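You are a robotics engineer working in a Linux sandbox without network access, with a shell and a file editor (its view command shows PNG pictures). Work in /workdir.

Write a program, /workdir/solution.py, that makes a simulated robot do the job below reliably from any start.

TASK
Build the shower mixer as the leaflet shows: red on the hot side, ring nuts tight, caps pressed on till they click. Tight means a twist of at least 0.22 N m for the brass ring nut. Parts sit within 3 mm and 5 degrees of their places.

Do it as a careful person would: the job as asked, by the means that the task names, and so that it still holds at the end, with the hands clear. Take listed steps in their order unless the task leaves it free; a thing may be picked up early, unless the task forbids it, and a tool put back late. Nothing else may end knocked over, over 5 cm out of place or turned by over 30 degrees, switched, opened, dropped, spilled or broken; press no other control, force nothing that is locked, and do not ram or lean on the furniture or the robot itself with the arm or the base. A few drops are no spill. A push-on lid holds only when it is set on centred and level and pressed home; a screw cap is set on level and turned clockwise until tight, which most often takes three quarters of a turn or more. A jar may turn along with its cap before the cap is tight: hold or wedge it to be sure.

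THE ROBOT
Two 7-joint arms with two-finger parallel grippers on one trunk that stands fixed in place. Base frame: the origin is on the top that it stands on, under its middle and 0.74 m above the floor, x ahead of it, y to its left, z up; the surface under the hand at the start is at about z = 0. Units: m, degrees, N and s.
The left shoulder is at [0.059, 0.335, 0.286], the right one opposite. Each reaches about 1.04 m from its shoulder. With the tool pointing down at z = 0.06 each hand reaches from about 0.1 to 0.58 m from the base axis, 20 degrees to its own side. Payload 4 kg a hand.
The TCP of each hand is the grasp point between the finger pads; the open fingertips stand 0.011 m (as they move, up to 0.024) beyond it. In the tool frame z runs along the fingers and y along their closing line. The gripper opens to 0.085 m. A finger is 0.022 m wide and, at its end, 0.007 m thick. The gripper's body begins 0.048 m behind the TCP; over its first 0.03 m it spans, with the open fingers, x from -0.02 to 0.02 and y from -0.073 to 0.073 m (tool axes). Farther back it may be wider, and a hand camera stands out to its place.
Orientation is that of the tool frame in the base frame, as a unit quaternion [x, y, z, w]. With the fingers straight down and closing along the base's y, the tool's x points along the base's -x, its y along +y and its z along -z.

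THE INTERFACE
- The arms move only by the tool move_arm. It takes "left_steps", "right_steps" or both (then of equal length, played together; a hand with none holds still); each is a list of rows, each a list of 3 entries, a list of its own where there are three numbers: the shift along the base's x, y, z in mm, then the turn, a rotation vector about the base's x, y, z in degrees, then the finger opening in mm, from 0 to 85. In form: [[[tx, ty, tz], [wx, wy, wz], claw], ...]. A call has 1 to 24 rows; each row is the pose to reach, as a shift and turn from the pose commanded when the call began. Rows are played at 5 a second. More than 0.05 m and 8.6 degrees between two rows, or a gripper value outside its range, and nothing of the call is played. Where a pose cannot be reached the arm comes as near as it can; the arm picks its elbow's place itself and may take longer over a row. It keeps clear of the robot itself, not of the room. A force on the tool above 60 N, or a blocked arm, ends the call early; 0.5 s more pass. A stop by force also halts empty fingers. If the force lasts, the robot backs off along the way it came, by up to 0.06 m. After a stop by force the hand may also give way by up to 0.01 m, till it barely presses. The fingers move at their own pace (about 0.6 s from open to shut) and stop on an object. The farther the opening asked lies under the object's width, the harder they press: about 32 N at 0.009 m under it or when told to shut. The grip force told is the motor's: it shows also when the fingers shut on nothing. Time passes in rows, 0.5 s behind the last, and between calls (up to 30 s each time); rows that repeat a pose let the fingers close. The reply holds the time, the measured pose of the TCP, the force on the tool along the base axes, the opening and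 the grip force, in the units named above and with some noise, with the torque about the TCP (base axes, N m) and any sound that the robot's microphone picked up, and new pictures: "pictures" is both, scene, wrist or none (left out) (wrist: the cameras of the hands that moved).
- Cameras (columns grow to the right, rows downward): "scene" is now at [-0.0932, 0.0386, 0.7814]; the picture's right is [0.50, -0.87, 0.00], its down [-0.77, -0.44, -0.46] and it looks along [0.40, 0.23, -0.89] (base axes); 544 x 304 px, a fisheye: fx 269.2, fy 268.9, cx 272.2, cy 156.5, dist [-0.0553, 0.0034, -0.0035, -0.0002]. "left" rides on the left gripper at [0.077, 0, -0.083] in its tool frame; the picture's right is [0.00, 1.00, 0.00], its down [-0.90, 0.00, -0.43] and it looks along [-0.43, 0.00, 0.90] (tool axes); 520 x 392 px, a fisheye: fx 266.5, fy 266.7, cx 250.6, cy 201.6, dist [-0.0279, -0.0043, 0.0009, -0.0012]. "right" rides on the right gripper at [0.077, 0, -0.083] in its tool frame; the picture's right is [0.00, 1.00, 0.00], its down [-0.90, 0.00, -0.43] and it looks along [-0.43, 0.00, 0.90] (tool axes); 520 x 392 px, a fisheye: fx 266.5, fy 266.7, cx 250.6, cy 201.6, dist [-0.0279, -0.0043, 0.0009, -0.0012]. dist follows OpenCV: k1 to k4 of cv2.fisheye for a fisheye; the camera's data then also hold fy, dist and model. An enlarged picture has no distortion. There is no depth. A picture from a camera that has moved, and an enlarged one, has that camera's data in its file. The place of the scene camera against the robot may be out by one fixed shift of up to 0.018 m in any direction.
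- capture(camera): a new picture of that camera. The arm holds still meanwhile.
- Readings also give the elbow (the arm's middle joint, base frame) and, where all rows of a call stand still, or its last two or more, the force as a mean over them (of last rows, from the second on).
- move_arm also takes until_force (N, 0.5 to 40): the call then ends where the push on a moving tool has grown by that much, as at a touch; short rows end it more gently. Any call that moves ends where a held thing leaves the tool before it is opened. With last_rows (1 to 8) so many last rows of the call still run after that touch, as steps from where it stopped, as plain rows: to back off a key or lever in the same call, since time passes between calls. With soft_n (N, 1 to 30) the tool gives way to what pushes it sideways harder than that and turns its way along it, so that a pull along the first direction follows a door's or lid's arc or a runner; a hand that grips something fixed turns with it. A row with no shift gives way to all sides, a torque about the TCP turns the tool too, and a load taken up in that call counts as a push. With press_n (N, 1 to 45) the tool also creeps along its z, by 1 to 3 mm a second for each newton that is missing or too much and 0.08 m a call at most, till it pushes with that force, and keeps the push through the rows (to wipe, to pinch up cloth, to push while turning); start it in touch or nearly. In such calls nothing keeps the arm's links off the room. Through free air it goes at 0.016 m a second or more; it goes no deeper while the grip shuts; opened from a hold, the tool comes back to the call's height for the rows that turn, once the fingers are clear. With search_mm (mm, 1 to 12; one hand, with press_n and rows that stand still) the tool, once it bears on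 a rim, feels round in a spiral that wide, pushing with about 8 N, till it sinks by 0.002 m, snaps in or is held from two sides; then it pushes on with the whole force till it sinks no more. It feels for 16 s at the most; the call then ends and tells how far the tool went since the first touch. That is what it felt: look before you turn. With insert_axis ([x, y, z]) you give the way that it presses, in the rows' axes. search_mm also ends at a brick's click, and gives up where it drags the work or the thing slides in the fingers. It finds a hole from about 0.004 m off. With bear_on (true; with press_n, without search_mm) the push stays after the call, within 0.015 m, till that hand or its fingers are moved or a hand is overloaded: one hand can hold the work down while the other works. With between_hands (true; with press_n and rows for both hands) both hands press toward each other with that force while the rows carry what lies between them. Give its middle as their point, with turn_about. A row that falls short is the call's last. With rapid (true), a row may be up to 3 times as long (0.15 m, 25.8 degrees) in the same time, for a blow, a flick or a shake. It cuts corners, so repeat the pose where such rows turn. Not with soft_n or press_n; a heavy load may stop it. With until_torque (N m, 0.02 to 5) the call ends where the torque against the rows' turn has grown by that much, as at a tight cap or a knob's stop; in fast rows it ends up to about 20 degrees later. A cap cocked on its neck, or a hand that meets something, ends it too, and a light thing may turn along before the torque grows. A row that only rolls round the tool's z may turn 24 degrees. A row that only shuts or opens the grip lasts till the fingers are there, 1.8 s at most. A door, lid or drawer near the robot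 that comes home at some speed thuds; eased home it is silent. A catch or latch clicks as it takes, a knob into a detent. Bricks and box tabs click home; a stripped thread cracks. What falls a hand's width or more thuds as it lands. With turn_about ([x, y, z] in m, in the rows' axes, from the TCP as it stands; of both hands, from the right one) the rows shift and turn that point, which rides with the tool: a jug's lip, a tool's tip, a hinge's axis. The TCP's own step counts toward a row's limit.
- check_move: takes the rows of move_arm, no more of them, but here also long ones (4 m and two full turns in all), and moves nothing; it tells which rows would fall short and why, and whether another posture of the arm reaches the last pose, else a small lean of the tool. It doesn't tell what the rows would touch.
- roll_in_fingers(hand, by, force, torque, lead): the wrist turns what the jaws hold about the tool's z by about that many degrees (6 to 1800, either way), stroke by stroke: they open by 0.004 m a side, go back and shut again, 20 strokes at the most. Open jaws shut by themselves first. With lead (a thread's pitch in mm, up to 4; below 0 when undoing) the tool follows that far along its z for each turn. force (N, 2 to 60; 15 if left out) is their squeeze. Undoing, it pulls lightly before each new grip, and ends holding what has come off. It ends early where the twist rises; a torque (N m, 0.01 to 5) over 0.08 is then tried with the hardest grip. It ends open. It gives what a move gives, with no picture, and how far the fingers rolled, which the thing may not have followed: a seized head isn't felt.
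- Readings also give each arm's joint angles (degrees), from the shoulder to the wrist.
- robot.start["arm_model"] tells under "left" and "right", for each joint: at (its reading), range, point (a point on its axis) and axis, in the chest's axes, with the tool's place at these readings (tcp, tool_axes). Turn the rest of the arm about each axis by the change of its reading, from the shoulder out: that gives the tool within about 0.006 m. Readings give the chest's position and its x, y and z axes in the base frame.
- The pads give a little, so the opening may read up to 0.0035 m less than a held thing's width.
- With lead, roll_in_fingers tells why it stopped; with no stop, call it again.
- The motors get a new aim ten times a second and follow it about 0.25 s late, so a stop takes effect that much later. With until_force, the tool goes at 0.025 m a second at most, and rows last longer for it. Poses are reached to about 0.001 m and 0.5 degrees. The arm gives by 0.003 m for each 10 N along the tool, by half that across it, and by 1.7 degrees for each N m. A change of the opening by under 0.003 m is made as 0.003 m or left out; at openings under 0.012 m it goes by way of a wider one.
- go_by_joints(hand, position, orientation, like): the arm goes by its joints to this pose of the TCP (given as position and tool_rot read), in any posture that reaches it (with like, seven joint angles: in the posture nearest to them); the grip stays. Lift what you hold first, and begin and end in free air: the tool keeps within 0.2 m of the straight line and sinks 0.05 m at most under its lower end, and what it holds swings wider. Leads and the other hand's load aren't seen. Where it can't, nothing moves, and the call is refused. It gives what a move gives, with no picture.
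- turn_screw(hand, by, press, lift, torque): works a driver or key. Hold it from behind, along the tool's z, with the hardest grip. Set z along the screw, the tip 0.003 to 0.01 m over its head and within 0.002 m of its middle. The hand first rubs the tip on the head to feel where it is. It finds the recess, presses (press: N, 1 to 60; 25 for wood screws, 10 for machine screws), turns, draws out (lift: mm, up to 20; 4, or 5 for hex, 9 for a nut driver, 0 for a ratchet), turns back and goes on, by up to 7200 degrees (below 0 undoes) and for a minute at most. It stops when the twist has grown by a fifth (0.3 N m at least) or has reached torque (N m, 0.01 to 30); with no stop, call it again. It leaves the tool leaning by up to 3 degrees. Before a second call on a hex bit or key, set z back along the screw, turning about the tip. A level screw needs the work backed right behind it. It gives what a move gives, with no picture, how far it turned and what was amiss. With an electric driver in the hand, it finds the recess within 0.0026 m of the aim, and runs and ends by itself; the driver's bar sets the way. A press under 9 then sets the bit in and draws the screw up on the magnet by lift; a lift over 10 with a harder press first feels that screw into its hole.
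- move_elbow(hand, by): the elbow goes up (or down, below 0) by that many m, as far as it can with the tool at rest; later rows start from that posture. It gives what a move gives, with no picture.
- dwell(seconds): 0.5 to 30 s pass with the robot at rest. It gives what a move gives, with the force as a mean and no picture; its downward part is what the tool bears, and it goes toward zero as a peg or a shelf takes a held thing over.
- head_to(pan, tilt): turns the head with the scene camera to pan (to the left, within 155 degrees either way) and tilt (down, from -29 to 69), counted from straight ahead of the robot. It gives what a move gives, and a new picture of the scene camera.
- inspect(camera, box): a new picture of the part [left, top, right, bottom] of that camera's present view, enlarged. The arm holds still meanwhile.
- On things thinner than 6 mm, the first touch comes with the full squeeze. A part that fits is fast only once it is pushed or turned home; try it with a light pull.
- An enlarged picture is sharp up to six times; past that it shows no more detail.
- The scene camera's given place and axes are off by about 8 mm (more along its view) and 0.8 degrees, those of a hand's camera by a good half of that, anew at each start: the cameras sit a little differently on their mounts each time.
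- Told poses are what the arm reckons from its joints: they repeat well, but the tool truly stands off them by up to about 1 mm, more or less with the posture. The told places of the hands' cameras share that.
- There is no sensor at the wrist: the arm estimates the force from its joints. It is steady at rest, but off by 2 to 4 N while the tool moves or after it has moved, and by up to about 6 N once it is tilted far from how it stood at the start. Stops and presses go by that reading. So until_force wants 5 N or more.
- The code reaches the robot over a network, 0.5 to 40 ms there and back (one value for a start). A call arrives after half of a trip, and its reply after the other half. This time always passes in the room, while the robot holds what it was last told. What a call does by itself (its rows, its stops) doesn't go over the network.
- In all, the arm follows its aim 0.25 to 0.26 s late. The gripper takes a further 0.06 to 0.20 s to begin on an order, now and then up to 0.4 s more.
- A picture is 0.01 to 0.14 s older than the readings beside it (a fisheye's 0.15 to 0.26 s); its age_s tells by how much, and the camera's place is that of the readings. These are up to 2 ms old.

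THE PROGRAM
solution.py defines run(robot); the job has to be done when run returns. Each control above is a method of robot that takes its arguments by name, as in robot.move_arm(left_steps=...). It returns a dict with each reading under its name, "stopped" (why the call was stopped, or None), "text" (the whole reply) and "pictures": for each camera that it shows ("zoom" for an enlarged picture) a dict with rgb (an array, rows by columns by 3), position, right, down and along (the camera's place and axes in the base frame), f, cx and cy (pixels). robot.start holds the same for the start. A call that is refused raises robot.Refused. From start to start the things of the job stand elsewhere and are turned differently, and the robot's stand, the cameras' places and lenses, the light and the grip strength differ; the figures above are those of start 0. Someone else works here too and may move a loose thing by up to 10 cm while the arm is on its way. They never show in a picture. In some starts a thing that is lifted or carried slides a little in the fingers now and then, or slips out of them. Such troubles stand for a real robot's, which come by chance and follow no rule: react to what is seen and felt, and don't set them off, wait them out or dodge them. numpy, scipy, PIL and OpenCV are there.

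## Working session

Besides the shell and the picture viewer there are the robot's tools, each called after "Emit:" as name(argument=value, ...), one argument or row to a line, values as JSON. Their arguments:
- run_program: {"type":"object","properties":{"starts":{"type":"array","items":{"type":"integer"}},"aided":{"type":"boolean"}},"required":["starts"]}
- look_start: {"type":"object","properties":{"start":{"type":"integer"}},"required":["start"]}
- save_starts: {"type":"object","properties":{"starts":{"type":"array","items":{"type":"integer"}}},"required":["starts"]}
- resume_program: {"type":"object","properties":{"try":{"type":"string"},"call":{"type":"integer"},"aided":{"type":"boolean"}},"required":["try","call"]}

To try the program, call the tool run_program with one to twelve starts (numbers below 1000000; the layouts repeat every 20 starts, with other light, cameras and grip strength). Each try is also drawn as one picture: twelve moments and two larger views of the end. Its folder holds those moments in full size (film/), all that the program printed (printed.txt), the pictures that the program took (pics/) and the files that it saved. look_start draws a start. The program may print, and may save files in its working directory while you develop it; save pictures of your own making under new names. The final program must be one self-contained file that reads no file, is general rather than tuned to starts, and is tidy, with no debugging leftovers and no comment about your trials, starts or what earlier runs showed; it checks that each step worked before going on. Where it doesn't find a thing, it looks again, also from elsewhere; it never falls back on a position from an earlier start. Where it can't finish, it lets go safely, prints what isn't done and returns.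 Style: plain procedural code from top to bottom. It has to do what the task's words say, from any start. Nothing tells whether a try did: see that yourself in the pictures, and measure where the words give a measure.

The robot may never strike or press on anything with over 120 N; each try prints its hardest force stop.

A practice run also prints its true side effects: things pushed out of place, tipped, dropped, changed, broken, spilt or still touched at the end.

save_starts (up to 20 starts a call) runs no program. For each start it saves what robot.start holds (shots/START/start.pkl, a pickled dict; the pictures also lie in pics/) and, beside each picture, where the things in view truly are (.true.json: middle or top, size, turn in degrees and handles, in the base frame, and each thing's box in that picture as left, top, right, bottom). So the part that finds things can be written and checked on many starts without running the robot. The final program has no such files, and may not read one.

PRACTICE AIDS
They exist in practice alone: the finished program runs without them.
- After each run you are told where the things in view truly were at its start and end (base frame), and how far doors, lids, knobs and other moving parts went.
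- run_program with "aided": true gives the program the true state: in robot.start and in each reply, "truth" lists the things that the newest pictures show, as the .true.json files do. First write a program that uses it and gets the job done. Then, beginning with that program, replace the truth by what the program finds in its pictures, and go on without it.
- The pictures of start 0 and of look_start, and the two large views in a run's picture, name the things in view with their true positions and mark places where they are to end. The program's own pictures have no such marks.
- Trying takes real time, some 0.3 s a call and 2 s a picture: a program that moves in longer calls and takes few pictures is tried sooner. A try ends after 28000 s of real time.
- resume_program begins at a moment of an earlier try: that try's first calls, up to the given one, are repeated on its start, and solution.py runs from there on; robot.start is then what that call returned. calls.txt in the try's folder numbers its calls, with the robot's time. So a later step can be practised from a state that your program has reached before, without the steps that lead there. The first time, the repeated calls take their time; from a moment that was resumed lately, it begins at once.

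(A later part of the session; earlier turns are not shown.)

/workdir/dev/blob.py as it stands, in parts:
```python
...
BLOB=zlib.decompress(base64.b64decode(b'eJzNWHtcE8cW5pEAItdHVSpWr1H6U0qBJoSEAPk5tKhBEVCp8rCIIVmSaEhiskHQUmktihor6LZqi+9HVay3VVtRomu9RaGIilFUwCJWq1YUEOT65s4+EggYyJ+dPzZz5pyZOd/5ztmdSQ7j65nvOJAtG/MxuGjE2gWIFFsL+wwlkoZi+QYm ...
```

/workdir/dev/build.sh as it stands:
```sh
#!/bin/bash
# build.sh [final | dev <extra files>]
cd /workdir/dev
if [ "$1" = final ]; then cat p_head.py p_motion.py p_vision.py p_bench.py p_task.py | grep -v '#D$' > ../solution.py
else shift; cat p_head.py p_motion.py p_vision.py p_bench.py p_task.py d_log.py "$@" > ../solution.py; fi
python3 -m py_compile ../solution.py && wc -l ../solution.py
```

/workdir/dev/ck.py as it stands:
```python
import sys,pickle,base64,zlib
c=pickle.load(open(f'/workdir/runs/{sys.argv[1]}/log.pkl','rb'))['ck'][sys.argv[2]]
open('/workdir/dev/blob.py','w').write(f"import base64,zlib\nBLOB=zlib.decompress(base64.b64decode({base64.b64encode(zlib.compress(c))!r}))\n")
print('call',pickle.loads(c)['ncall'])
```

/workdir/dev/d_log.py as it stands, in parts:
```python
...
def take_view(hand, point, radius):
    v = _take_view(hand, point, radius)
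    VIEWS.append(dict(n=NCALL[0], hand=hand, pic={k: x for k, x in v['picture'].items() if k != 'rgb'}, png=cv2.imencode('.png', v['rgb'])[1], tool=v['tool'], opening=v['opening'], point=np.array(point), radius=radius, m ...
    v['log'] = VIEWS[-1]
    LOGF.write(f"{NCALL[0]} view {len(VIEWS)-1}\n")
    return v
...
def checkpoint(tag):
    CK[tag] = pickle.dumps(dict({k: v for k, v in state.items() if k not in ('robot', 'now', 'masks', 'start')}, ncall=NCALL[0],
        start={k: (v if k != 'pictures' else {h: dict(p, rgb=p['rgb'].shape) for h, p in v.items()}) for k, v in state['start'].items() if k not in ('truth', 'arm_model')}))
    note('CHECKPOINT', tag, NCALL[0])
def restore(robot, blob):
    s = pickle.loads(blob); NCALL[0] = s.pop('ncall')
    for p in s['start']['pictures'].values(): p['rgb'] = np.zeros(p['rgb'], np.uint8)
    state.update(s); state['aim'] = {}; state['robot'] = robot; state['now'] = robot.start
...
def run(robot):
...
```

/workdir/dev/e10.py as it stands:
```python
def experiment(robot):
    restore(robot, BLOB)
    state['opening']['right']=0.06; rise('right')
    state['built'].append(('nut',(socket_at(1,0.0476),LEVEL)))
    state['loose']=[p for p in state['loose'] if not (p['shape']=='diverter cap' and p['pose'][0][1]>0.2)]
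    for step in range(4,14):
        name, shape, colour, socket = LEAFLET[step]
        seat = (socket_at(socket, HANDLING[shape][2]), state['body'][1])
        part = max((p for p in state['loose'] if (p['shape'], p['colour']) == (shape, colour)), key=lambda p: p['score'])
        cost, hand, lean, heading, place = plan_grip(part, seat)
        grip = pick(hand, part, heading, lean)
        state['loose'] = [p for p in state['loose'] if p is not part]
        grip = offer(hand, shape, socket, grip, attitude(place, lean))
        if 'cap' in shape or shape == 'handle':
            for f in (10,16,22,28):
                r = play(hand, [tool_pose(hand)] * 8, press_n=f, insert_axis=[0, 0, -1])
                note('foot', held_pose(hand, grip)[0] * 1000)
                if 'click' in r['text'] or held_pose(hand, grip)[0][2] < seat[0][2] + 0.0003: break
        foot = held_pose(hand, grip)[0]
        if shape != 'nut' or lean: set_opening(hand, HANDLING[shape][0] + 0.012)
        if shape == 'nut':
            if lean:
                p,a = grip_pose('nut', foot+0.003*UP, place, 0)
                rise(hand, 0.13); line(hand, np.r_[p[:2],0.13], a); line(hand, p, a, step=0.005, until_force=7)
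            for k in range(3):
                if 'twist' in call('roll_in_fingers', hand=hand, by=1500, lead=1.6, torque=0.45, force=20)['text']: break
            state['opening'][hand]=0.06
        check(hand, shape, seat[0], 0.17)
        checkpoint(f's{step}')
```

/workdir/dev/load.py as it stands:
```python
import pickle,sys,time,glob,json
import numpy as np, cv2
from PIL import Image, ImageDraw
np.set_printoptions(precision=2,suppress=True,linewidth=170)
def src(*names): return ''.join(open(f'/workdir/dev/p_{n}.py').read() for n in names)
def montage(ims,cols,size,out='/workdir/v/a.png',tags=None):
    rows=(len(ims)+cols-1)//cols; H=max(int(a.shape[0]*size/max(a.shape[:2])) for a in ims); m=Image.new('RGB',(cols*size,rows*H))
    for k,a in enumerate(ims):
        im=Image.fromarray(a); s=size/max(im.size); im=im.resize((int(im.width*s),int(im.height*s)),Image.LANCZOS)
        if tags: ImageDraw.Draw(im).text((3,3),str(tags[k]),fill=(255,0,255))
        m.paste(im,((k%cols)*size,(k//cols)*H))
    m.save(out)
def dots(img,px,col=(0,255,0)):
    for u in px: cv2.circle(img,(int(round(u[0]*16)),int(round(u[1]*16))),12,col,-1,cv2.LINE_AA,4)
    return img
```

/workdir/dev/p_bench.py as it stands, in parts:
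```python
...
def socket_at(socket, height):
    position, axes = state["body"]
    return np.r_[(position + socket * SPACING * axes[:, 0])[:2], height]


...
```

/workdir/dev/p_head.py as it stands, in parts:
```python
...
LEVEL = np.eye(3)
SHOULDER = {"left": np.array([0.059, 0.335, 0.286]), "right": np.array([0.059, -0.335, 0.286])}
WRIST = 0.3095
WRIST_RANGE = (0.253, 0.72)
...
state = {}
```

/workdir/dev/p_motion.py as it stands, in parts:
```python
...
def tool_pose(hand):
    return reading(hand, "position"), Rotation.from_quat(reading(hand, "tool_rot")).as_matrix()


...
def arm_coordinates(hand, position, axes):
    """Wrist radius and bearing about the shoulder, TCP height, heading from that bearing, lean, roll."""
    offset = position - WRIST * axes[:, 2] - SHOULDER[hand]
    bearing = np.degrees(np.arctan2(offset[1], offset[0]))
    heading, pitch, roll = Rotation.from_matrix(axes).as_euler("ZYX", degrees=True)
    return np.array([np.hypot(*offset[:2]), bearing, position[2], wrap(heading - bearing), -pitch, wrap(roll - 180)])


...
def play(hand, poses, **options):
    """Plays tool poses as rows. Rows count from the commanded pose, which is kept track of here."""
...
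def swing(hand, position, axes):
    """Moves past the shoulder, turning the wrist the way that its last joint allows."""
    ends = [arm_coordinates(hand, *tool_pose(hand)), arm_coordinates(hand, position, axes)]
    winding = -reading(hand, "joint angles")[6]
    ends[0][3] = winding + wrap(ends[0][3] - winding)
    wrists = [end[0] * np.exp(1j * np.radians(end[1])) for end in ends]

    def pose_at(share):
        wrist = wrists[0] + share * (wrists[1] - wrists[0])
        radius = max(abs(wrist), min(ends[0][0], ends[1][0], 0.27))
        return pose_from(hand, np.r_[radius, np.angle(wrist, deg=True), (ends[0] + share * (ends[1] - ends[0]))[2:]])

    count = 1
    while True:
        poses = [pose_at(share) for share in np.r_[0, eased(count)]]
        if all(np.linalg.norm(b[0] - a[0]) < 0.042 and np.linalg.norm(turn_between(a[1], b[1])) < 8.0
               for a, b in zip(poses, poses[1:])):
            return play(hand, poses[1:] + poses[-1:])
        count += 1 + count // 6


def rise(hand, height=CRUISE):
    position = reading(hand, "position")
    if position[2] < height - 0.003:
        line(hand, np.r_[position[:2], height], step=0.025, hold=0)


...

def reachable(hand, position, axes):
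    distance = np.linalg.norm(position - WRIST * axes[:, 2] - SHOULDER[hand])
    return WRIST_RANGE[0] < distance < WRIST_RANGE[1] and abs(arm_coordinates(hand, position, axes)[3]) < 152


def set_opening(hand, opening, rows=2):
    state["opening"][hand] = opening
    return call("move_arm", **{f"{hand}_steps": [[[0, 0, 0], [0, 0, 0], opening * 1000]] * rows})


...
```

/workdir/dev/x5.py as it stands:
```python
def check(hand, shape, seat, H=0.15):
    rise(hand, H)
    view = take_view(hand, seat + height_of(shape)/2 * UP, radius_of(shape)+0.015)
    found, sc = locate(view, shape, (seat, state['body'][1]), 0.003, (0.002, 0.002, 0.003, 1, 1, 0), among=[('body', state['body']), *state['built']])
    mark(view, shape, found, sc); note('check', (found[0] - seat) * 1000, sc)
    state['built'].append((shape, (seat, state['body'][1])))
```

View /workdir/v/a.png

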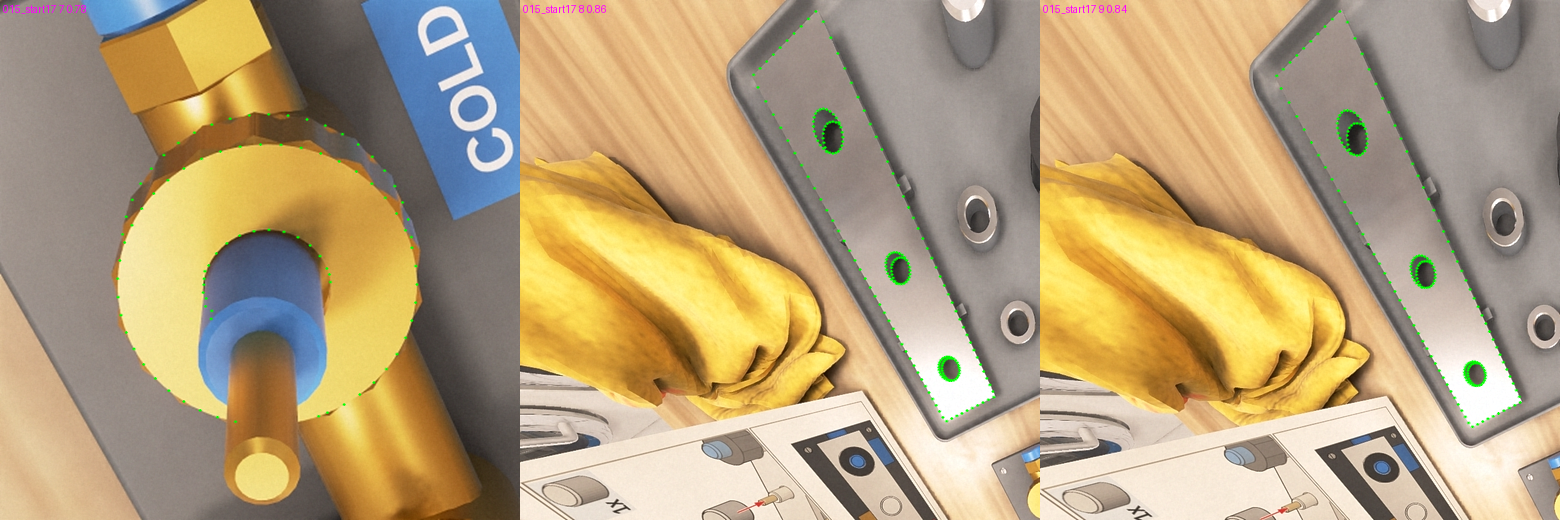

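```bash
cd /workdir && sed -i 's/winding = -reading(hand, "joint angles")\[6\]/winding = -np.sign(SHOULDER[hand][1]) * reading(hand, "joint angles")[6]/' dev/p_motion.py && dev/build.sh dev blob.py x5.py e10.py
```

```text
927 ../solution.py
```

Emit:
resume_program(
  try="012_start17",
  call=126,
)

```text
start 17: the program ran to its end; ended at 731 s after 152 calls; force stops 0; side effects: none; picture: runs/016_start17/film.png
truly, at the start (base frame, m): red mixer cartridge middle [0.35, 0.38, 0.044], turned -90.0 degrees; white mixer cartridge middle [0.403, 0.355, 0.033], turned 169.0 degrees; blue mixer cartridge middle [0.35, 0.44, 0.044], turned -90.0 degrees; chrome cover plate middle [0.35, -0.17, 0.015], turned -90.0 degrees; chrome sleeve middle [0.278, -0.1, 0.011], turned -90.0 degrees; black fluted handle middle [0.21, -0.095, 0.015], turned -90.0 degrees; chrome sleeve middle [0.278, -0.17, 0.011], turned -90.0 degrees; black fluted handle middle [0.21, -0.175, 0.015], turned -90.0 degrees; brass ring nut middle [0.278, 0.447, 0.011], turned -90.0 degrees; brass ring nut middle [0.278, 0.38, 0.011], turned -90.0 degrees; brass ring nut middle [0.278, 0.312, 0.011], turned -90.0 degrees; red index cap middle [0.212, 0.345, 0.011], turned -90.0 degrees; blue index cap middle [0.212, 0.415, 0.011], turned -90.0 degrees; chrome diverter cap middle [0.24, -0.25, 0.016], turned -90.0 degrees; shower mixer leaflet middle [0.541, 0.092, 0.133], turned -90.0 degrees; shower mixer body middle [0.31, 0.12, 0.029], turned -90.0 degrees
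truly, at the end (base frame, m): red mixer cartridge middle [0.311, 0.194, 0.076], turned -59.0 degrees; white mixer cartridge middle [0.311, 0.119, 0.069], turned -33.0 degrees; blue mixer cartridge middle [0.311, 0.044, 0.076], turned -143.0 degrees; chrome cover plate middle [0.31, 0.119, 0.066], turned -90.0 degrees; chrome sleeve middle [0.311, 0.045, 0.078], turned -52.0 degrees; black fluted handle middle [0.311, 0.194, 0.098], turned -89.0 degrees; chrome sleeve middle [0.311, 0.194, 0.078], turned -60.0 degrees; black fluted handle middle [0.311, 0.044, 0.097], turned -112.0 degrees; brass ring nut middle [0.311, 0.12, 0.055], turned -82.0 degrees; brass ring nut middle [0.311, 0.195, 0.055], turned -83.0 degrees; brass ring nut middle [0.311, 0.045, 0.055], turned 51.0 degrees; red index cap middle [0.212, 0.345, 0.011], turned -90.0 degrees; blue index cap middle [0.212, 0.415, 0.011], turned -90.0 degrees; chrome diverter cap middle [0.24, -0.25, 0.016], turned -90.0 degrees; cartridge tray middle [0.28, 0.38, 0.006], turned -90.0 degrees; shower mixer body middle [0.311, 0.12, 0.029], turned -90.0 degrees
Traceback (most recent call last):
  File "solution.py", line 885, in run
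    (globals().get('experiment') or _run)(robot)
    ~~~~~~~~~~~~~~~~~~~~~~~~~~~~~~~~~~~~~^^^^^^^
  File "solution.py", line 911, in experiment
    grip = offer(hand, shape, socket, grip, attitude(place, lean))
  File "solution.py", line 808, in offer
    upright = turned(yaw_of(attitude_there @ grip[1]))
                                             ~~~~^^^
TypeError: 'NoneType' object is not subscriptable
```

```bash
cd /workdir && sed -n '/CHECKPOINT s5/,/CHECKPOINT s10/p' runs/016_start17/log.txt | grep -E "foot|check|plan|target|held|>>|press|by.:" | sed -E 's/ j\[[^]]*\]//; s/ T\[[^]]*\]//' | cut -c1-230; sed -n '/CHECKPOINT s10/,/Traceback/p' runs/016_start17/log.txt | cut -c1-330
```

```text
# plan plate [0.3506 -0.1711 0.01159] ((10.55, left, 0, 270.4, 270.3), (12.16, left, 5, 270.4, 270.3))
172 move l t599.7 p[350.9 -171.1 189.5] hd-89.9 ln-0.1 rl0.1 F[1.0 -0.6 0.1] w66.0 g0.1 e0.59 {'by': 0.3} >> left hand out of reach approached as far as the arm can: row 1
# held plate [0.2285 -0.3879 -0.1639] [0.03514 0.04382 -0.1185] 0.73
# target [-1.604 2.102 0.001643] 0.13
184 move l t615.5 p[310.4 119.2 80.3] hd-89.7 ln-0.2 rl-0.1 F[0.1 -0.7 1.5] w55.9 g39.8 e0.66 {'until_force': 7} >> stopped in row 14 (left hand): TOUCH
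# foot [310.8 119.3 62.75]
# check [-0.3675 -0.02008 1.951] 0.7723
# plan sleeve [0.2783 -0.1714 0.002821] ((8.669, left, 0, 330, 360.3), (10.47, left, 5, 330, 360.3))
# held sleeve [0.5143 0.2618 0.2235] [-0.2897 0.2717 0] 0.7726
# target [1.415 -0.6973 0.004597] 0.7622
201 move l t638.1 p[311.7 193.7 97.7] hd0.2 ln-0.2 rl0.3 F[0.6 -0.3 2.0] w29.9 g40.1 e0.68 {'until_force': 7} >> stopped in row 12 (left hand): TOUCH
# foot [311.9 193.6 70.93]
# check [1.306 -0.5748 2.581] 0.7973
# plan sleeve [0.2781 -0.1013 0.002855] ((8.611, left, 0, 322.5, 360.3), (10.42, left, 5, 322.5, 360.3))
# held sleeve [0.9195 0.4079 -0.1109] [-0.1786 0.1555 0] 0.7639
# target [1.233 -0.2975 -0.02356] 0.7311
218 move l t659.3 p[312.2 44.4 97.0] hd0.2 ln-0.2 rl0.1 F[0.5 0.1 1.5] w29.6 g39.7 e0.66 {'until_force': 7} >> stopped in row 13 (left hand): TOUCH
# foot [312.5 44.05 71.11]
# check [0.8106 -0.6456 0.7577] 0.7929
# plan handle [0.2096 -0.09652 0.002997] ((2.066, left, 0, 322.5, 322.8), (3.928, left, 5, 322.5, 322.8))
# held handle [0.3291 -0.39 0.4528] [-0.02153 -0.0006211 0] 0.7355
# target [1.818 -0.3497 0.02329] 0.7269
235 move l t680.3 p[311.8 193.7 115.1] hd-37.0 ln-0.0 rl0.1 F[0.8 -0.7 2.8] w42.3 g39.6 e0.69 {'until_force': 7} >> stopped in row 9 (left hand): TOUCH
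# foot [312.1 194 86.57]
236 move l t682.4 p[311.8 193.7 115.1] hd-37.0 ln-0.0 rl0.1 F[-0.1 -0.4 7.9] w42.3 g40.1 e0.69 {'press_n': 10 'insert_axis': [0 0 -1]} 
# foot [312.1 194 86.57]
# check [1.03 -1.197 0.7034] 0.7248
# plan handle [0.21 -0.1769 0.003156] ((1.353, left, 0, 345, 322.8), (inf, right, 0, 0, 412.8))
# held handle [-0.3572 -0.1169 0.6076] [-0.07217 0.113 0] 0.7047
# target [0.6818 -0.3102 0.01447] 0.7416
253 move l t704.2 p[311.7 43.6 115.5] hd-37.3 ln0.4 rl-0.2 F[1.2 -0.5 2.9] w41.7 g36.8 e0.67 {'until_force': 7} >> stopped in row 9 (left hand): TOUCH
# foot [311.6 43.66 86.47]
254 move l t706.3 p[311.7 43.5 115.5] hd-37.2 ln0.5 rl-0.1 F[0.0 0.7 9.6] w41.7 g36.9 e0.67 {'press_n': 10 'insert_axis': [0 0 -1]} 
# foot [311.7 43.6 86.47]
# check [0.5485 -1.003 0.9648] 0.7474
# CHECKPOINT s10 257
# plan index cap [0.2135 0.3442 0.002979] ((27.26, right, 5, 7.5, 382.8), (28.22, right, 10, 7.5, 367.8))
258 move l t710.0 p[311.3 43.5 189.8] hd-37.3 ln0.5 rl-0.1 F[1.7 -0.4 -1.1] T[-0.03 0.11 -0.34] w55.6 g0.2 j[39 18 -12 109 5 53 -16] e0.69  
259 move l t715.1 p[318.8 605.3 345.9] hd20.0 ln-0.0 rl-0.2 F[1.0 -2.3 0.6] T[0.29 -0.01 -0.27] w55.6 g0.1 j[-19 10 34 90 -6 82 34] e0.70  
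260 move r t721.2 p[244.5 51.0 239.5] hd24.7 ln3.5 rl-0.1 F[0.0 0.1 0.7] T[-0.08 -0.01 0.01] w29.2 g0.1 j[63 18 -3 98 4 61 -43] e0.69  
261 move r t724.1 p[214.9 321.6 192.7] hd9.5 ln4.9 rl-0.3 F[0.9 0.2 2.0] T[-0.19 0.0 0.01] w29.2 g0.0 j[79 56 1 38 4 85 -69] e0.52  >> right hand out of reach approached as far as the arm can: row 12 (row 12: the arm would meet the other arm; short by 0.009 m and 1.0 degrees)
262 move r t725.5 p[214.4 322.3 193.4] hd9.5 ln4.9 rl-0.2 F[0.2 -0.2 1.3] T[-0.09 -0.07 -0.03] w29.2 g0.0 j[79 56 1 38 4 85 -69] e0.52  >> right hand out of reach approached as far as the arm can: row 1 (row 1: the arm would meet the other arm; short by 0.023 m and 2.0 degrees)
263 move r t726.2 p[214.4 322.3 193.1] hd9.5 ln4.9 rl-0.2 F[0.3 0.0 1.4] T[-0.12 -0.07 -0.02] w29.2 g0.1 j[79 56 1 38 4 85 -69] e0.52  >> right hand out of reach approached as far as the arm can: row 1 (row 1: the arm would meet the other arm; short by 0.022 m and 2.0 degrees)
264 view 28
# sight index cap [212.3 344.6 4.104] [-1.222 0.4074 0.1035] 0.8288 red
265 move r t727.0 p[214.5 322.3 192.1] hd9.5 ln4.9 rl-0.2 F[0.1 -0.3 2.2] T[-0.07 -0.16 -0.02] w29.2 g0.0 j[79 56 1 38 4 84 -69] e0.52  >> right hand out of reach approached as far as the arm can: row 1 (row 1: the arm would meet the other arm; short by 0.019 m and 0.0 degrees)
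266 view 29
# sight index cap [212.4 344 4.262] [0.1047 -0.6173 0.2616] 0.8177 red
267 move r t727.8 p[214.5 322.3 192.2] hd9.5 ln4.9 rl-0.2 F[0.2 -0.3 2.2] T[-0.08 -0.16 -0.02] w29.2 g0.1 j[79 56 1 38 4 84 -69] e0.52  >> right hand out of reach approached as far as the arm can: row 1 (row 1: the arm would meet the other arm; short by 0.021 m and 0.0 degrees)
268 move r t728.7 p[214.5 322.2 191.0] hd9.5 ln4.9 rl-0.2 F[-0.2 0.5 1.3] T[-0.16 -0.17 -0.06] w29.2 g0.0 j[79 56 1 38 4 84 -69] e0.52 {'until_force': 7} >> right hand out of reach approached as far as the arm can: row 2 (row 2: the arm would meet the other arm; short by 0.005 m and 0.0 degrees)
269 move r t729.8 p[214.5 322.2 190.9] hd9.0 ln4.9 rl-0.2 F[-0.1 1.5 1.4] T[-0.39 -0.1 -0.09] w6.0 g0.1 j[79 56 1 38 4 84 -70] e0.52  
270 move r t730.9 p[214.5 322.1 191.3] hd9.0 ln4.9 rl-0.2 F[0.5 0.7 0.6] T[-0.29 0.0 -0.04] w29.2 g0.0 j[79 56 1 38 4 84 -70] e0.52  
# Traceback (most recent call last):
```

```bash
cd /workdir && python3 - <<'E'
m=open('dev/p_motion.py').read()
a=m.index('def reachable'); b=m.index('def set_opening')
m=m[:a]+'''def reachable(hand, position, axes):
    wrist = position - WRIST * axes[:, 2]
    other_shoulder = SHOULDER[hand] * [1, -1, 1]
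    return (WRIST_RANGE[0] < np.linalg.norm(wrist - SHOULDER[hand]) < WRIST_RANGE[1]
            and min(np.hypot(*(point - other_shoulder)[:2]) for point in (wrist, position)) > 0.195
            and abs(arm_coordinates(hand, position, axes)[3]) < 152)


'''+m[b:]
open('dev/p_motion.py','w').write(m)
h=open('dev/p_head.py').read()
h=h.replace('0.0616)','0.0623)').replace('0.0696)','0.0708)').replace('0.0476)','0.048)')
open('dev/p_head.py','w').write(h)
e=open('dev/e10.py').read()
e=e.replace("""    state['opening']['right']=0.06; rise('right')
    state['built'].append(('nut',(socket_at(1,0.0476),LEVEL)))
""","").replace("range(4,14)","range(11,14)")
open('dev/e11.py','w').write(e)
E
python3 dev/ck.py 016_start17 s10; dev/build.sh dev blob.py x5.py e11.py
```

```text
call 257
928 ../solution.py
```

Emit:
resume_program(
  try="016_start17",
  call=257,
)

```text
start 17: the program ran to its end; ended at 707 s after 3 calls; force stops 0; side effects: mixer handle1 is still touched; picture: runs/017_start17/film.png
truly, at the start (base frame, m): red mixer cartridge middle [0.35, 0.38, 0.044], turned -90.0 degrees; white mixer cartridge middle [0.403, 0.355, 0.033], turned 169.0 degrees; blue mixer cartridge middle [0.35, 0.44, 0.044], turned -90.0 degrees; chrome cover plate middle [0.35, -0.17, 0.015], turned -90.0 degrees; chrome sleeve middle [0.278, -0.1, 0.011], turned -90.0 degrees; black fluted handle middle [0.21, -0.095, 0.015], turned -90.0 degrees; chrome sleeve middle [0.278, -0.17, 0.011], turned -90.0 degrees; black fluted handle middle [0.21, -0.175, 0.015], turned -90.0 degrees; brass ring nut middle [0.278, 0.447, 0.011], turned -90.0 degrees; brass ring nut middle [0.278, 0.38, 0.011], turned -90.0 degrees; brass ring nut middle [0.278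, 0.312, 0.011], turned -90.0 degrees; red index cap middle [0.212, 0.345, 0.011], turned -90.0 degrees; blue index cap middle [0.212, 0.415, 0.011], turned -90.0 degrees; chrome diverter cap middle [0.24, -0.25, 0.016], turned -90.0 degrees; shower mixer leaflet middle [0.541, 0.092, 0.133], turned -90.0 degrees; shower mixer body middle [0.31, 0.12, 0.029], turned -90.0 degrees
truly, at the end (base frame, m): red mixer cartridge middle [0.311, 0.194, 0.076], turned -59.0 degrees; white mixer cartridge middle [0.311, 0.119, 0.069], turned -33.0 degrees; blue mixer cartridge middle [0.311, 0.044, 0.076], turned -143.0 degrees; chrome cover plate middle [0.31, 0.119, 0.066], turned -90.0 degrees; chrome sleeve middle [0.311, 0.045, 0.078], turned -52.0 degrees; black fluted handle middle [0.311, 0.194, 0.098], turned -89.0 degrees; chrome sleeve middle [0.311, 0.194, 0.078], turned -60.0 degrees; black fluted handle middle [0.212, 0.345, 0.173], turned 51.0 degrees; brass ring nut middle [0.311, 0.12, 0.055], turned -82.0 degrees; brass ring nut middle [0.311, 0.195, 0.055], turned -83.0 degrees; brass ring nut middle [0.311, 0.045, 0.055], turned 51.0 degrees; red index cap middle [0.212, 0.345, 0.011], turned -90.0 degrees; blue index cap middle [0.212, 0.415, 0.011], turned -90.0 degrees; chrome diverter cap middle [0.24, -0.25, 0.016], turned -90.0 degrees; cartridge tray middle [0.28, 0.38, 0.006], turned -90.0 degrees; shower mixer body middle [0.311, 0.12, 0.029], turned -90.0 degrees
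Traceback (most recent call last):
  File "solution.py", line 888, in run
    (globals().get('experiment') or _run)(robot)
    ~~~~~~~~~~~~~~~~~~~~~~~~~~~~~~~~~~~~~^^^^^^^
  File "solution.py", line 912, in experiment
    grip = offer(hand, shape, socket, grip, attitude(place, lean))
  File "solution.py", line 811, in offer
    upright = turned(yaw_of(attitude_there @ grip[1]))
                                             ~~~~^^^
TypeError: 'NoneType' object is not subscriptable
```

```bash
cd /workdir && tail -22 runs/016_start17/calls.txt | head -12 | tr '\n' ';'; python3 - <<'E'
d=open('/workdir/dev/d_log.py').read()
d=d.replace("ncall=NCALL[0],","ncall=NCALL[0], clock=state['now']['clock'],")
open('/workdir/dev/d_log.py','w').write(d)
c=open('/workdir/dev/ck.py').read()
c=c.replace("print('call',pickle.loads(c)['ncall'])","""s=pickle.loads(c); print('ncall',s['ncall'],'clock',s.get('clock'))
L=[l.split() for l in open(f'/workdir/runs/{sys.argv[1]}/calls.txt')]
print([' '.join(l) for l in L if abs(float(l[1])-s.get('clock',0))<0.3])""")
open('/workdir/dev/ck.py','w').write(c)
E
dev/build.sh dev blob.py x5.py e11.py
```

```text
257 699.3 s move_arm;258 700.4 s move_arm;259 700.4 s inspect;260 701.6 s move_arm;261 704.2 s move_arm;262 706.3 s move_arm;263 707.8 s move_arm;264 708.9 s move_arm;265 708.9 s inspect;266 710.0 s move_arm;267 715.1 s move_arm;268 721.2 s move_arm;928 ../solution.py
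```

Emit:
resume_program(
  try="016_start17",
  call=265,
)

```text
start 17: the program ran to its end; ended at 811 s after 66 calls; force stops 0; side effects: none; picture: runs/018_start17/film.png
truly, at the start (base frame, m): red mixer cartridge middle [0.35, 0.38, 0.044], turned -90.0 degrees; white mixer cartridge middle [0.403, 0.355, 0.033], turned 169.0 degrees; blue mixer cartridge middle [0.35, 0.44, 0.044], turned -90.0 degrees; chrome cover plate middle [0.35, -0.17, 0.015], turned -90.0 degrees; chrome sleeve middle [0.278, -0.1, 0.011], turned -90.0 degrees; black fluted handle middle [0.21, -0.095, 0.015], turned -90.0 degrees; chrome sleeve middle [0.278, -0.17, 0.011], turned -90.0 degrees; black fluted handle middle [0.21, -0.175, 0.015], turned -90.0 degrees; brass ring nut middle [0.278, 0.447, 0.011], turned -90.0 degrees; brass ring nut middle [0.278, 0.38, 0.011], turned -90.0 degrees; brass ring nut middle [0.278, 0.312, 0.011], turned -90.0 degrees; red index cap middle [0.212, 0.345, 0.011], turned -90.0 degrees; blue index cap middle [0.212, 0.415, 0.011], turned -90.0 degrees; chrome diverter cap middle [0.24, -0.25, 0.016], turned -90.0 degrees; shower mixer leaflet middle [0.541, 0.092, 0.133], turned -90.0 degrees; shower mixer body middle [0.31, 0.12, 0.029], turned -90.0 degrees
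truly, at the end (base frame, m): red mixer cartridge middle [0.312, 0.195, 0.076], turned -59.0 degrees; white mixer cartridge middle [0.312, 0.12, 0.069], turned -33.0 degrees; blue mixer cartridge middle [0.311, 0.045, 0.076], turned -143.0 degrees; chrome cover plate middle [0.311, 0.12, 0.066], turned -90.0 degrees; chrome sleeve middle [0.312, 0.045, 0.078], turned -52.0 degrees; black fluted handle middle [0.312, 0.195, 0.098], turned -90.0 degrees; chrome sleeve middle [0.312, 0.195, 0.078], turned -60.0 degrees; black fluted handle middle [0.311, 0.044, 0.097], turned -112.0 degrees; red index cap middle [0.312, 0.195, 0.115], turned 164.0 degrees; blue index cap middle [0.312, 0.045, 0.117], turned 90.0 degrees; chrome diverter cap middle [0.312, 0.12, 0.099], turned -68.0 degrees; shower mixer body middle [0.311, 0.12, 0.029], turned -90.0 degrees; shower mixer leaflet middle [0.541, 0.092, 0.133], turned -90.0 degrees; cartridge tray middle [0.28, 0.38, 0.006], turned -90.0 degrees; trim tray middle [0.28, -0.17, 0.006], turned -90.0 degrees; yellow t-shirt middle [0.544, -0.22, 0.035], its own corners (two of the hem, then the upper outer ends) [[0.463, -0.216, 0.002], [0.539, -0.197, 0.001], [0.56, -0.319, 0.001], [0.483, -0.147, 0.003]], the middle of its top edge [0.636, -0.273, 0.002], 17% lying open
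```

```bash
cd /workdir && cat runs/018_start17/log.txt | grep -E "foot|check|plan|target|held|>>|press|by.:" | sed -E 's/ j\[[^]]*\]//; s/ T\[[^]]*\]//' | cut -c1-250; python3 dev/lv.py 018_start17 1 2 3 6 7 11
```

```text
# plan index cap [0.2135 0.3442 0.002979] ((30.53, left, 25, 127.5, 382.8), (32.62, left, 30, 120, 382.8))
# held index cap [0.3672 0.1995 0.4304] [-0.2388 0.1542 0] 0.7595
# target [0.7561 -1.267 0.01247] 0.8903
272 move l t733.0 p[305.0 191.5 138.8] hd22.6 ln24.6 rl0.3 F[1.2 -0.8 -16.7] w18.9 g39.2 e0.70 {'until_force': 7} >> heard: snap | stopped in row 4 (left hand): TOUCH
# foot [311 193.9 109.5]
273 move l t735.1 p[305.6 191.8 138.1] hd22.9 ln25.1 rl0.2 F[0.0 3.0 10.3] w18.9 g39.5 e0.70 {'press_n': 10 'insert_axis': [0 0 -1]} 
# foot [311.8 194.3 108.9]
274 move l t737.2 p[305.6 191.8 138.1] hd22.9 ln25.2 rl0.1 F[-0.7 3.8 16.6] w18.9 g39.6 e0.70 {'press_n': 16 'insert_axis': [0 0 -1]} 
# foot [311.9 194.3 108.9]
275 move l t739.3 p[305.5 191.7 138.1] hd23.0 ln25.4 rl0.1 F[-1.0 4.5 22.9] w18.9 g40.2 e0.70 {'press_n': 22 'insert_axis': [0 0 -1]} 
# foot [311.8 194.3 108.9]
276 move l t741.5 p[305.5 191.7 138.0] hd23.0 ln25.5 rl0.1 F[-1.1 4.8 26.5] w18.9 g39.8 e0.70 {'press_n': 28 'insert_axis': [0 0 -1]} 
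# foot [311.9 194.3 108.8]
# check [1.847 -0.3378 0.7527] 0.8053
# plan index cap [0.2133 0.4145 0.00292] ((29.79, left, 20, 157.5, 337.8), (29.87, left, 25, 157.5, 337.8))
# held index cap [0.4224 0.1236 0.5117] [-0.4237 0.05329 0] 0.7533
# target [0.5376 0.1305 0.02848] 0.8468
295 move l t770.6 p[306.2 46.0 143.2] hd-22.2 ln19.9 rl0.4 F[2.4 -1.2 0.7] w18.9 g39.7 e0.69 {'until_force': 7} >> stopped in row 4 (left hand): TOUCH
# foot [311.4 43.97 114]
296 move l t772.7 p[306.5 46.2 139.0] hd-22.2 ln20.1 rl0.3 F[0.8 2.0 9.1] w18.9 g39.4 e0.69 {'press_n': 10 'insert_axis': [0 0 -1]} 
# foot [311.8 44.09 109.9]
297 move l t774.8 p[306.5 46.2 138.9] hd-22.1 ln20.2 rl0.3 F[0.1 3.9 16.1] w18.9 g39.5 e0.69 {'press_n': 16 'insert_axis': [0 0 -1]} 
# foot [311.8 44.08 109.8]
298 move l t776.9 p[306.4 46.2 138.9] hd-22.1 ln20.4 rl0.3 F[-0.3 5.2 21.1] w18.9 g39.7 e0.69 {'press_n': 22 'insert_axis': [0 0 -1]} 
# foot [311.8 44.07 109.8]
299 move l t779.0 p[306.4 46.2 138.8] hd-22.1 ln20.5 rl0.4 F[-1.4 6.8 28.1] w18.9 g39.9 e0.69 {'press_n': 28 'insert_axis': [0 0 -1]} 
# foot [311.8 44.06 109.7]
# check [0.4061 -0.2473 1.893] 0.8472
# plan diverter cap [0.241 -0.2519 0.00284] ((1.322, left, 0, 277.5, 300.3), (inf, right, 0, 0, 420.3))
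305 move l t787.0 p[241.2 -252.1 190.3] hd-82.8 ln-0.0 rl-0.2 F[0.6 -0.8 1.5] w39.6 g0.1 e0.57 {'by': 0.3} >> left hand out of reach approached as far as the arm can: row 1
# held diverter cap [-0.02012 -0.4777 -0.006468] [0.07155 -0.09724 0] 0.7305
# target [1.786 0.07621 0.03123] 0.6949
317 move l t802.4 p[311.7 119.9 117.3] hd-59.6 ln0.3 rl0.0 F[0.1 -1.3 2.0] w29.6 g40.1 e0.68 {'until_force': 7} >> stopped in row 6 (left hand): TOUCH
# foot [312.3 119.9 88.06]
318 move l t804.5 p[311.9 119.8 117.2] hd-59.6 ln0.3 rl0.0 F[-0.9 0.1 9.5] w29.6 g39.8 e0.68 {'press_n': 10 'insert_axis': [0 0 -1]} 
# foot [312.5 119.8 87.96]
319 move l t806.6 p[311.9 119.9 117.1] hd-59.6 ln0.3 rl0.0 F[-1.9 0.9 14.6] w29.6 g39.3 e0.68 {'press_n': 16 'insert_axis': [0 0 -1]} 
# foot [312.5 119.9 87.86]
320 move l t808.7 p[311.7 119.9 116.0] hd-59.6 ln0.2 rl0.1 F[-2.7 1.5 19.8] w29.6 g39.8 e0.68 {'press_n': 22 'insert_axis': [0 0 -1]} >> heard: snap
# foot [312.3 119.9 86.76]
# check [0.9713 0.07305 0.6121] 0.7914
```

View /workdir/v/a.png

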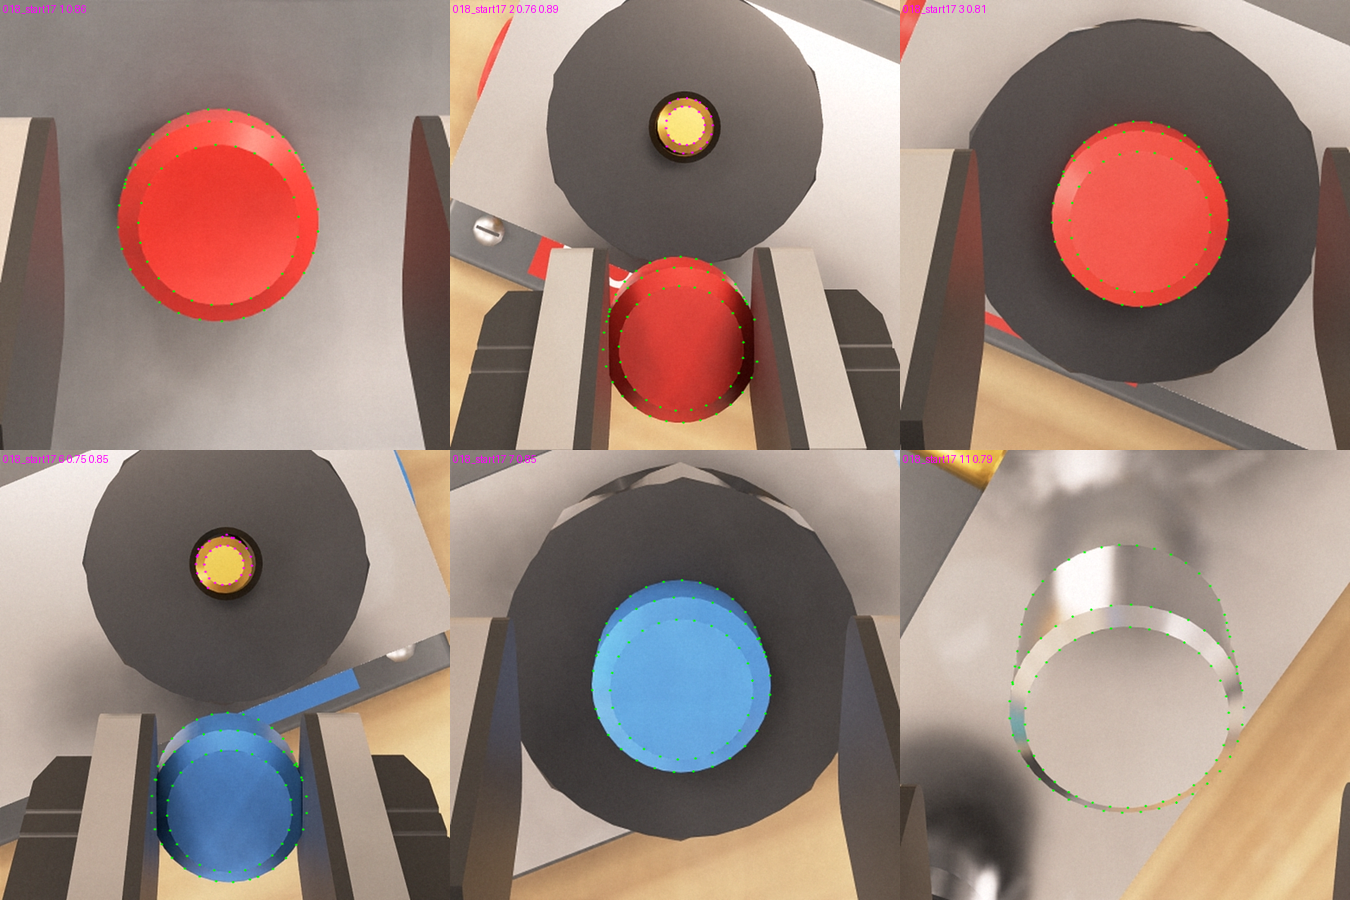

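```bash
cd /workdir
grep -n "779.0\|770.6" runs/018_start17/calls.txt
cat > dev/e12.py <<'E'
def experiment(robot):
    restore(robot, BLOB); h='left'; state['opening'][h]=0.007
    for f in (28,31,34,37,40):
        r=play(h, [tool_pose(h)] * 8, press_n=f, insert_axis=[0, 0, -1])
        if 'snap' in r['text']: break
    set_opening(h,0.03); rise(h,0.17)
    take_view(h,socket_at(-1,0.115),0.025)
E
dev/build.sh dev blob.py x5.py e12.py
```

```text
303:303 770.6 s move_arm
307:307 779.0 s move_arm
908 ../solution.py
```

Emit:
resume_program(
  try="018_start17",
  call=307,
)

```text
start 17: the program ran to its end; ended at 786 s after 5 calls; force stops 0; side effects: none; picture: runs/019_start17/film.png
truly, at the start (base frame, m): red mixer cartridge middle [0.35, 0.38, 0.044], turned -90.0 degrees; white mixer cartridge middle [0.403, 0.355, 0.033], turned 169.0 degrees; blue mixer cartridge middle [0.35, 0.44, 0.044], turned -90.0 degrees; chrome cover plate middle [0.35, -0.17, 0.015], turned -90.0 degrees; chrome sleeve middle [0.278, -0.1, 0.011], turned -90.0 degrees; black fluted handle middle [0.21, -0.095, 0.015], turned -90.0 degrees; chrome sleeve middle [0.278, -0.17, 0.011], turned -90.0 degrees; black fluted handle middle [0.21, -0.175, 0.015], turned -90.0 degrees; brass ring nut middle [0.278, 0.447, 0.011], turned -90.0 degrees; brass ring nut middle [0.278, 0.38, 0.011], turned -90.0 degrees; brass ring nut middle [0.278, 0.312, 0.011], turned -90.0 degrees; red index cap middle [0.212, 0.345, 0.011], turned -90.0 degrees; blue index cap middle [0.212, 0.415, 0.011], turned -90.0 degrees; chrome diverter cap middle [0.24, -0.25, 0.016], turned -90.0 degrees; shower mixer leaflet middle [0.541, 0.092, 0.133], turned -90.0 degrees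; shower mixer body middle [0.31, 0.12, 0.029], turned -90.0 degrees
truly, at the end (base frame, m): white mixer cartridge middle [0.312, 0.12, 0.069], turned -33.0 degrees; blue mixer cartridge middle [0.311, 0.045, 0.076], turned -143.0 degrees; chrome cover plate middle [0.311, 0.12, 0.066], turned -90.0 degrees; chrome sleeve middle [0.312, 0.045, 0.078], turned -52.0 degrees; black fluted handle middle [0.312, 0.195, 0.098], turned -90.0 degrees; chrome sleeve middle [0.312, 0.195, 0.078], turned -60.0 degrees; black fluted handle middle [0.311, 0.044, 0.097], turned -112.0 degrees; red index cap middle [0.312, 0.195, 0.115], turned 164.0 degrees; blue index cap middle [0.311, 0.045, 0.115], turned 90.0 degrees; chrome diverter cap middle [0.24, -0.25, 0.016], turned -90.0 degrees; shower mixer body middle [0.311, 0.12, 0.029], turned -90.0 degrees; shower mixer leaflet middle [0.541, 0.092, 0.133], turned -90.0 degrees; trim tray middle [0.28, -0.17, 0.006], turned -90.0 degrees; cartridge tray middle [0.28, 0.38, 0.006], turned -90.0 degrees; yellow t-shirt middle [0.544, -0.22, 0.035], its own corners (two of the hem, then the upper outer ends) [[0.463, -0.216, 0.002], [0.539, -0.197, 0.001], [0.56, -0.319, 0.001], [0.483, -0.147, 0.003]], the middle of its top edge [0.636, -0.273, 0.002], 17% lying open
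```

```bash
cd /workdir; cut -c1-250 runs/019_start17/log.txt
```

```text
258 move l t781.1 p[306.4 46.2 138.9] hd-22.1 ln20.5 rl0.2 F[-1.4 6.8 28.1] T[0.1 -0.06 -0.16] w18.9 g39.7 j[60 15 1 131 36 21 -70] e0.69 {'press_n': 28 'insert_axis': [0 0 -1]} 
259 move l t783.2 p[306.0 46.5 137.7] hd-22.0 ln20.6 rl0.2 F[-2.1 7.7 32.6] T[0.14 0.0 -0.15] w18.9 g39.7 j[60 16 2 132 37 20 -70] e0.69 {'press_n': 31 'insert_axis': [0 0 -1]} >> heard: snap
260 move l t784.9 p[306.0 46.5 137.7] hd-22.0 ln20.6 rl0.2 F[2.4 -0.3 0.0] T[0.0 0.02 -0.2] w29.6 g0.2 j[61 16 2 132 37 20 -70] e0.69  
261 move l t785.8 p[306.8 46.6 157.5] hd-22.1 ln20.2 rl0.6 F[2.2 -0.5 -0.3] T[-0.13 0.16 -0.28] w29.6 g0.0 j[58 13 -2 129 32 25 -64] e0.70  
262 view 0
# cpu 0.07831
```

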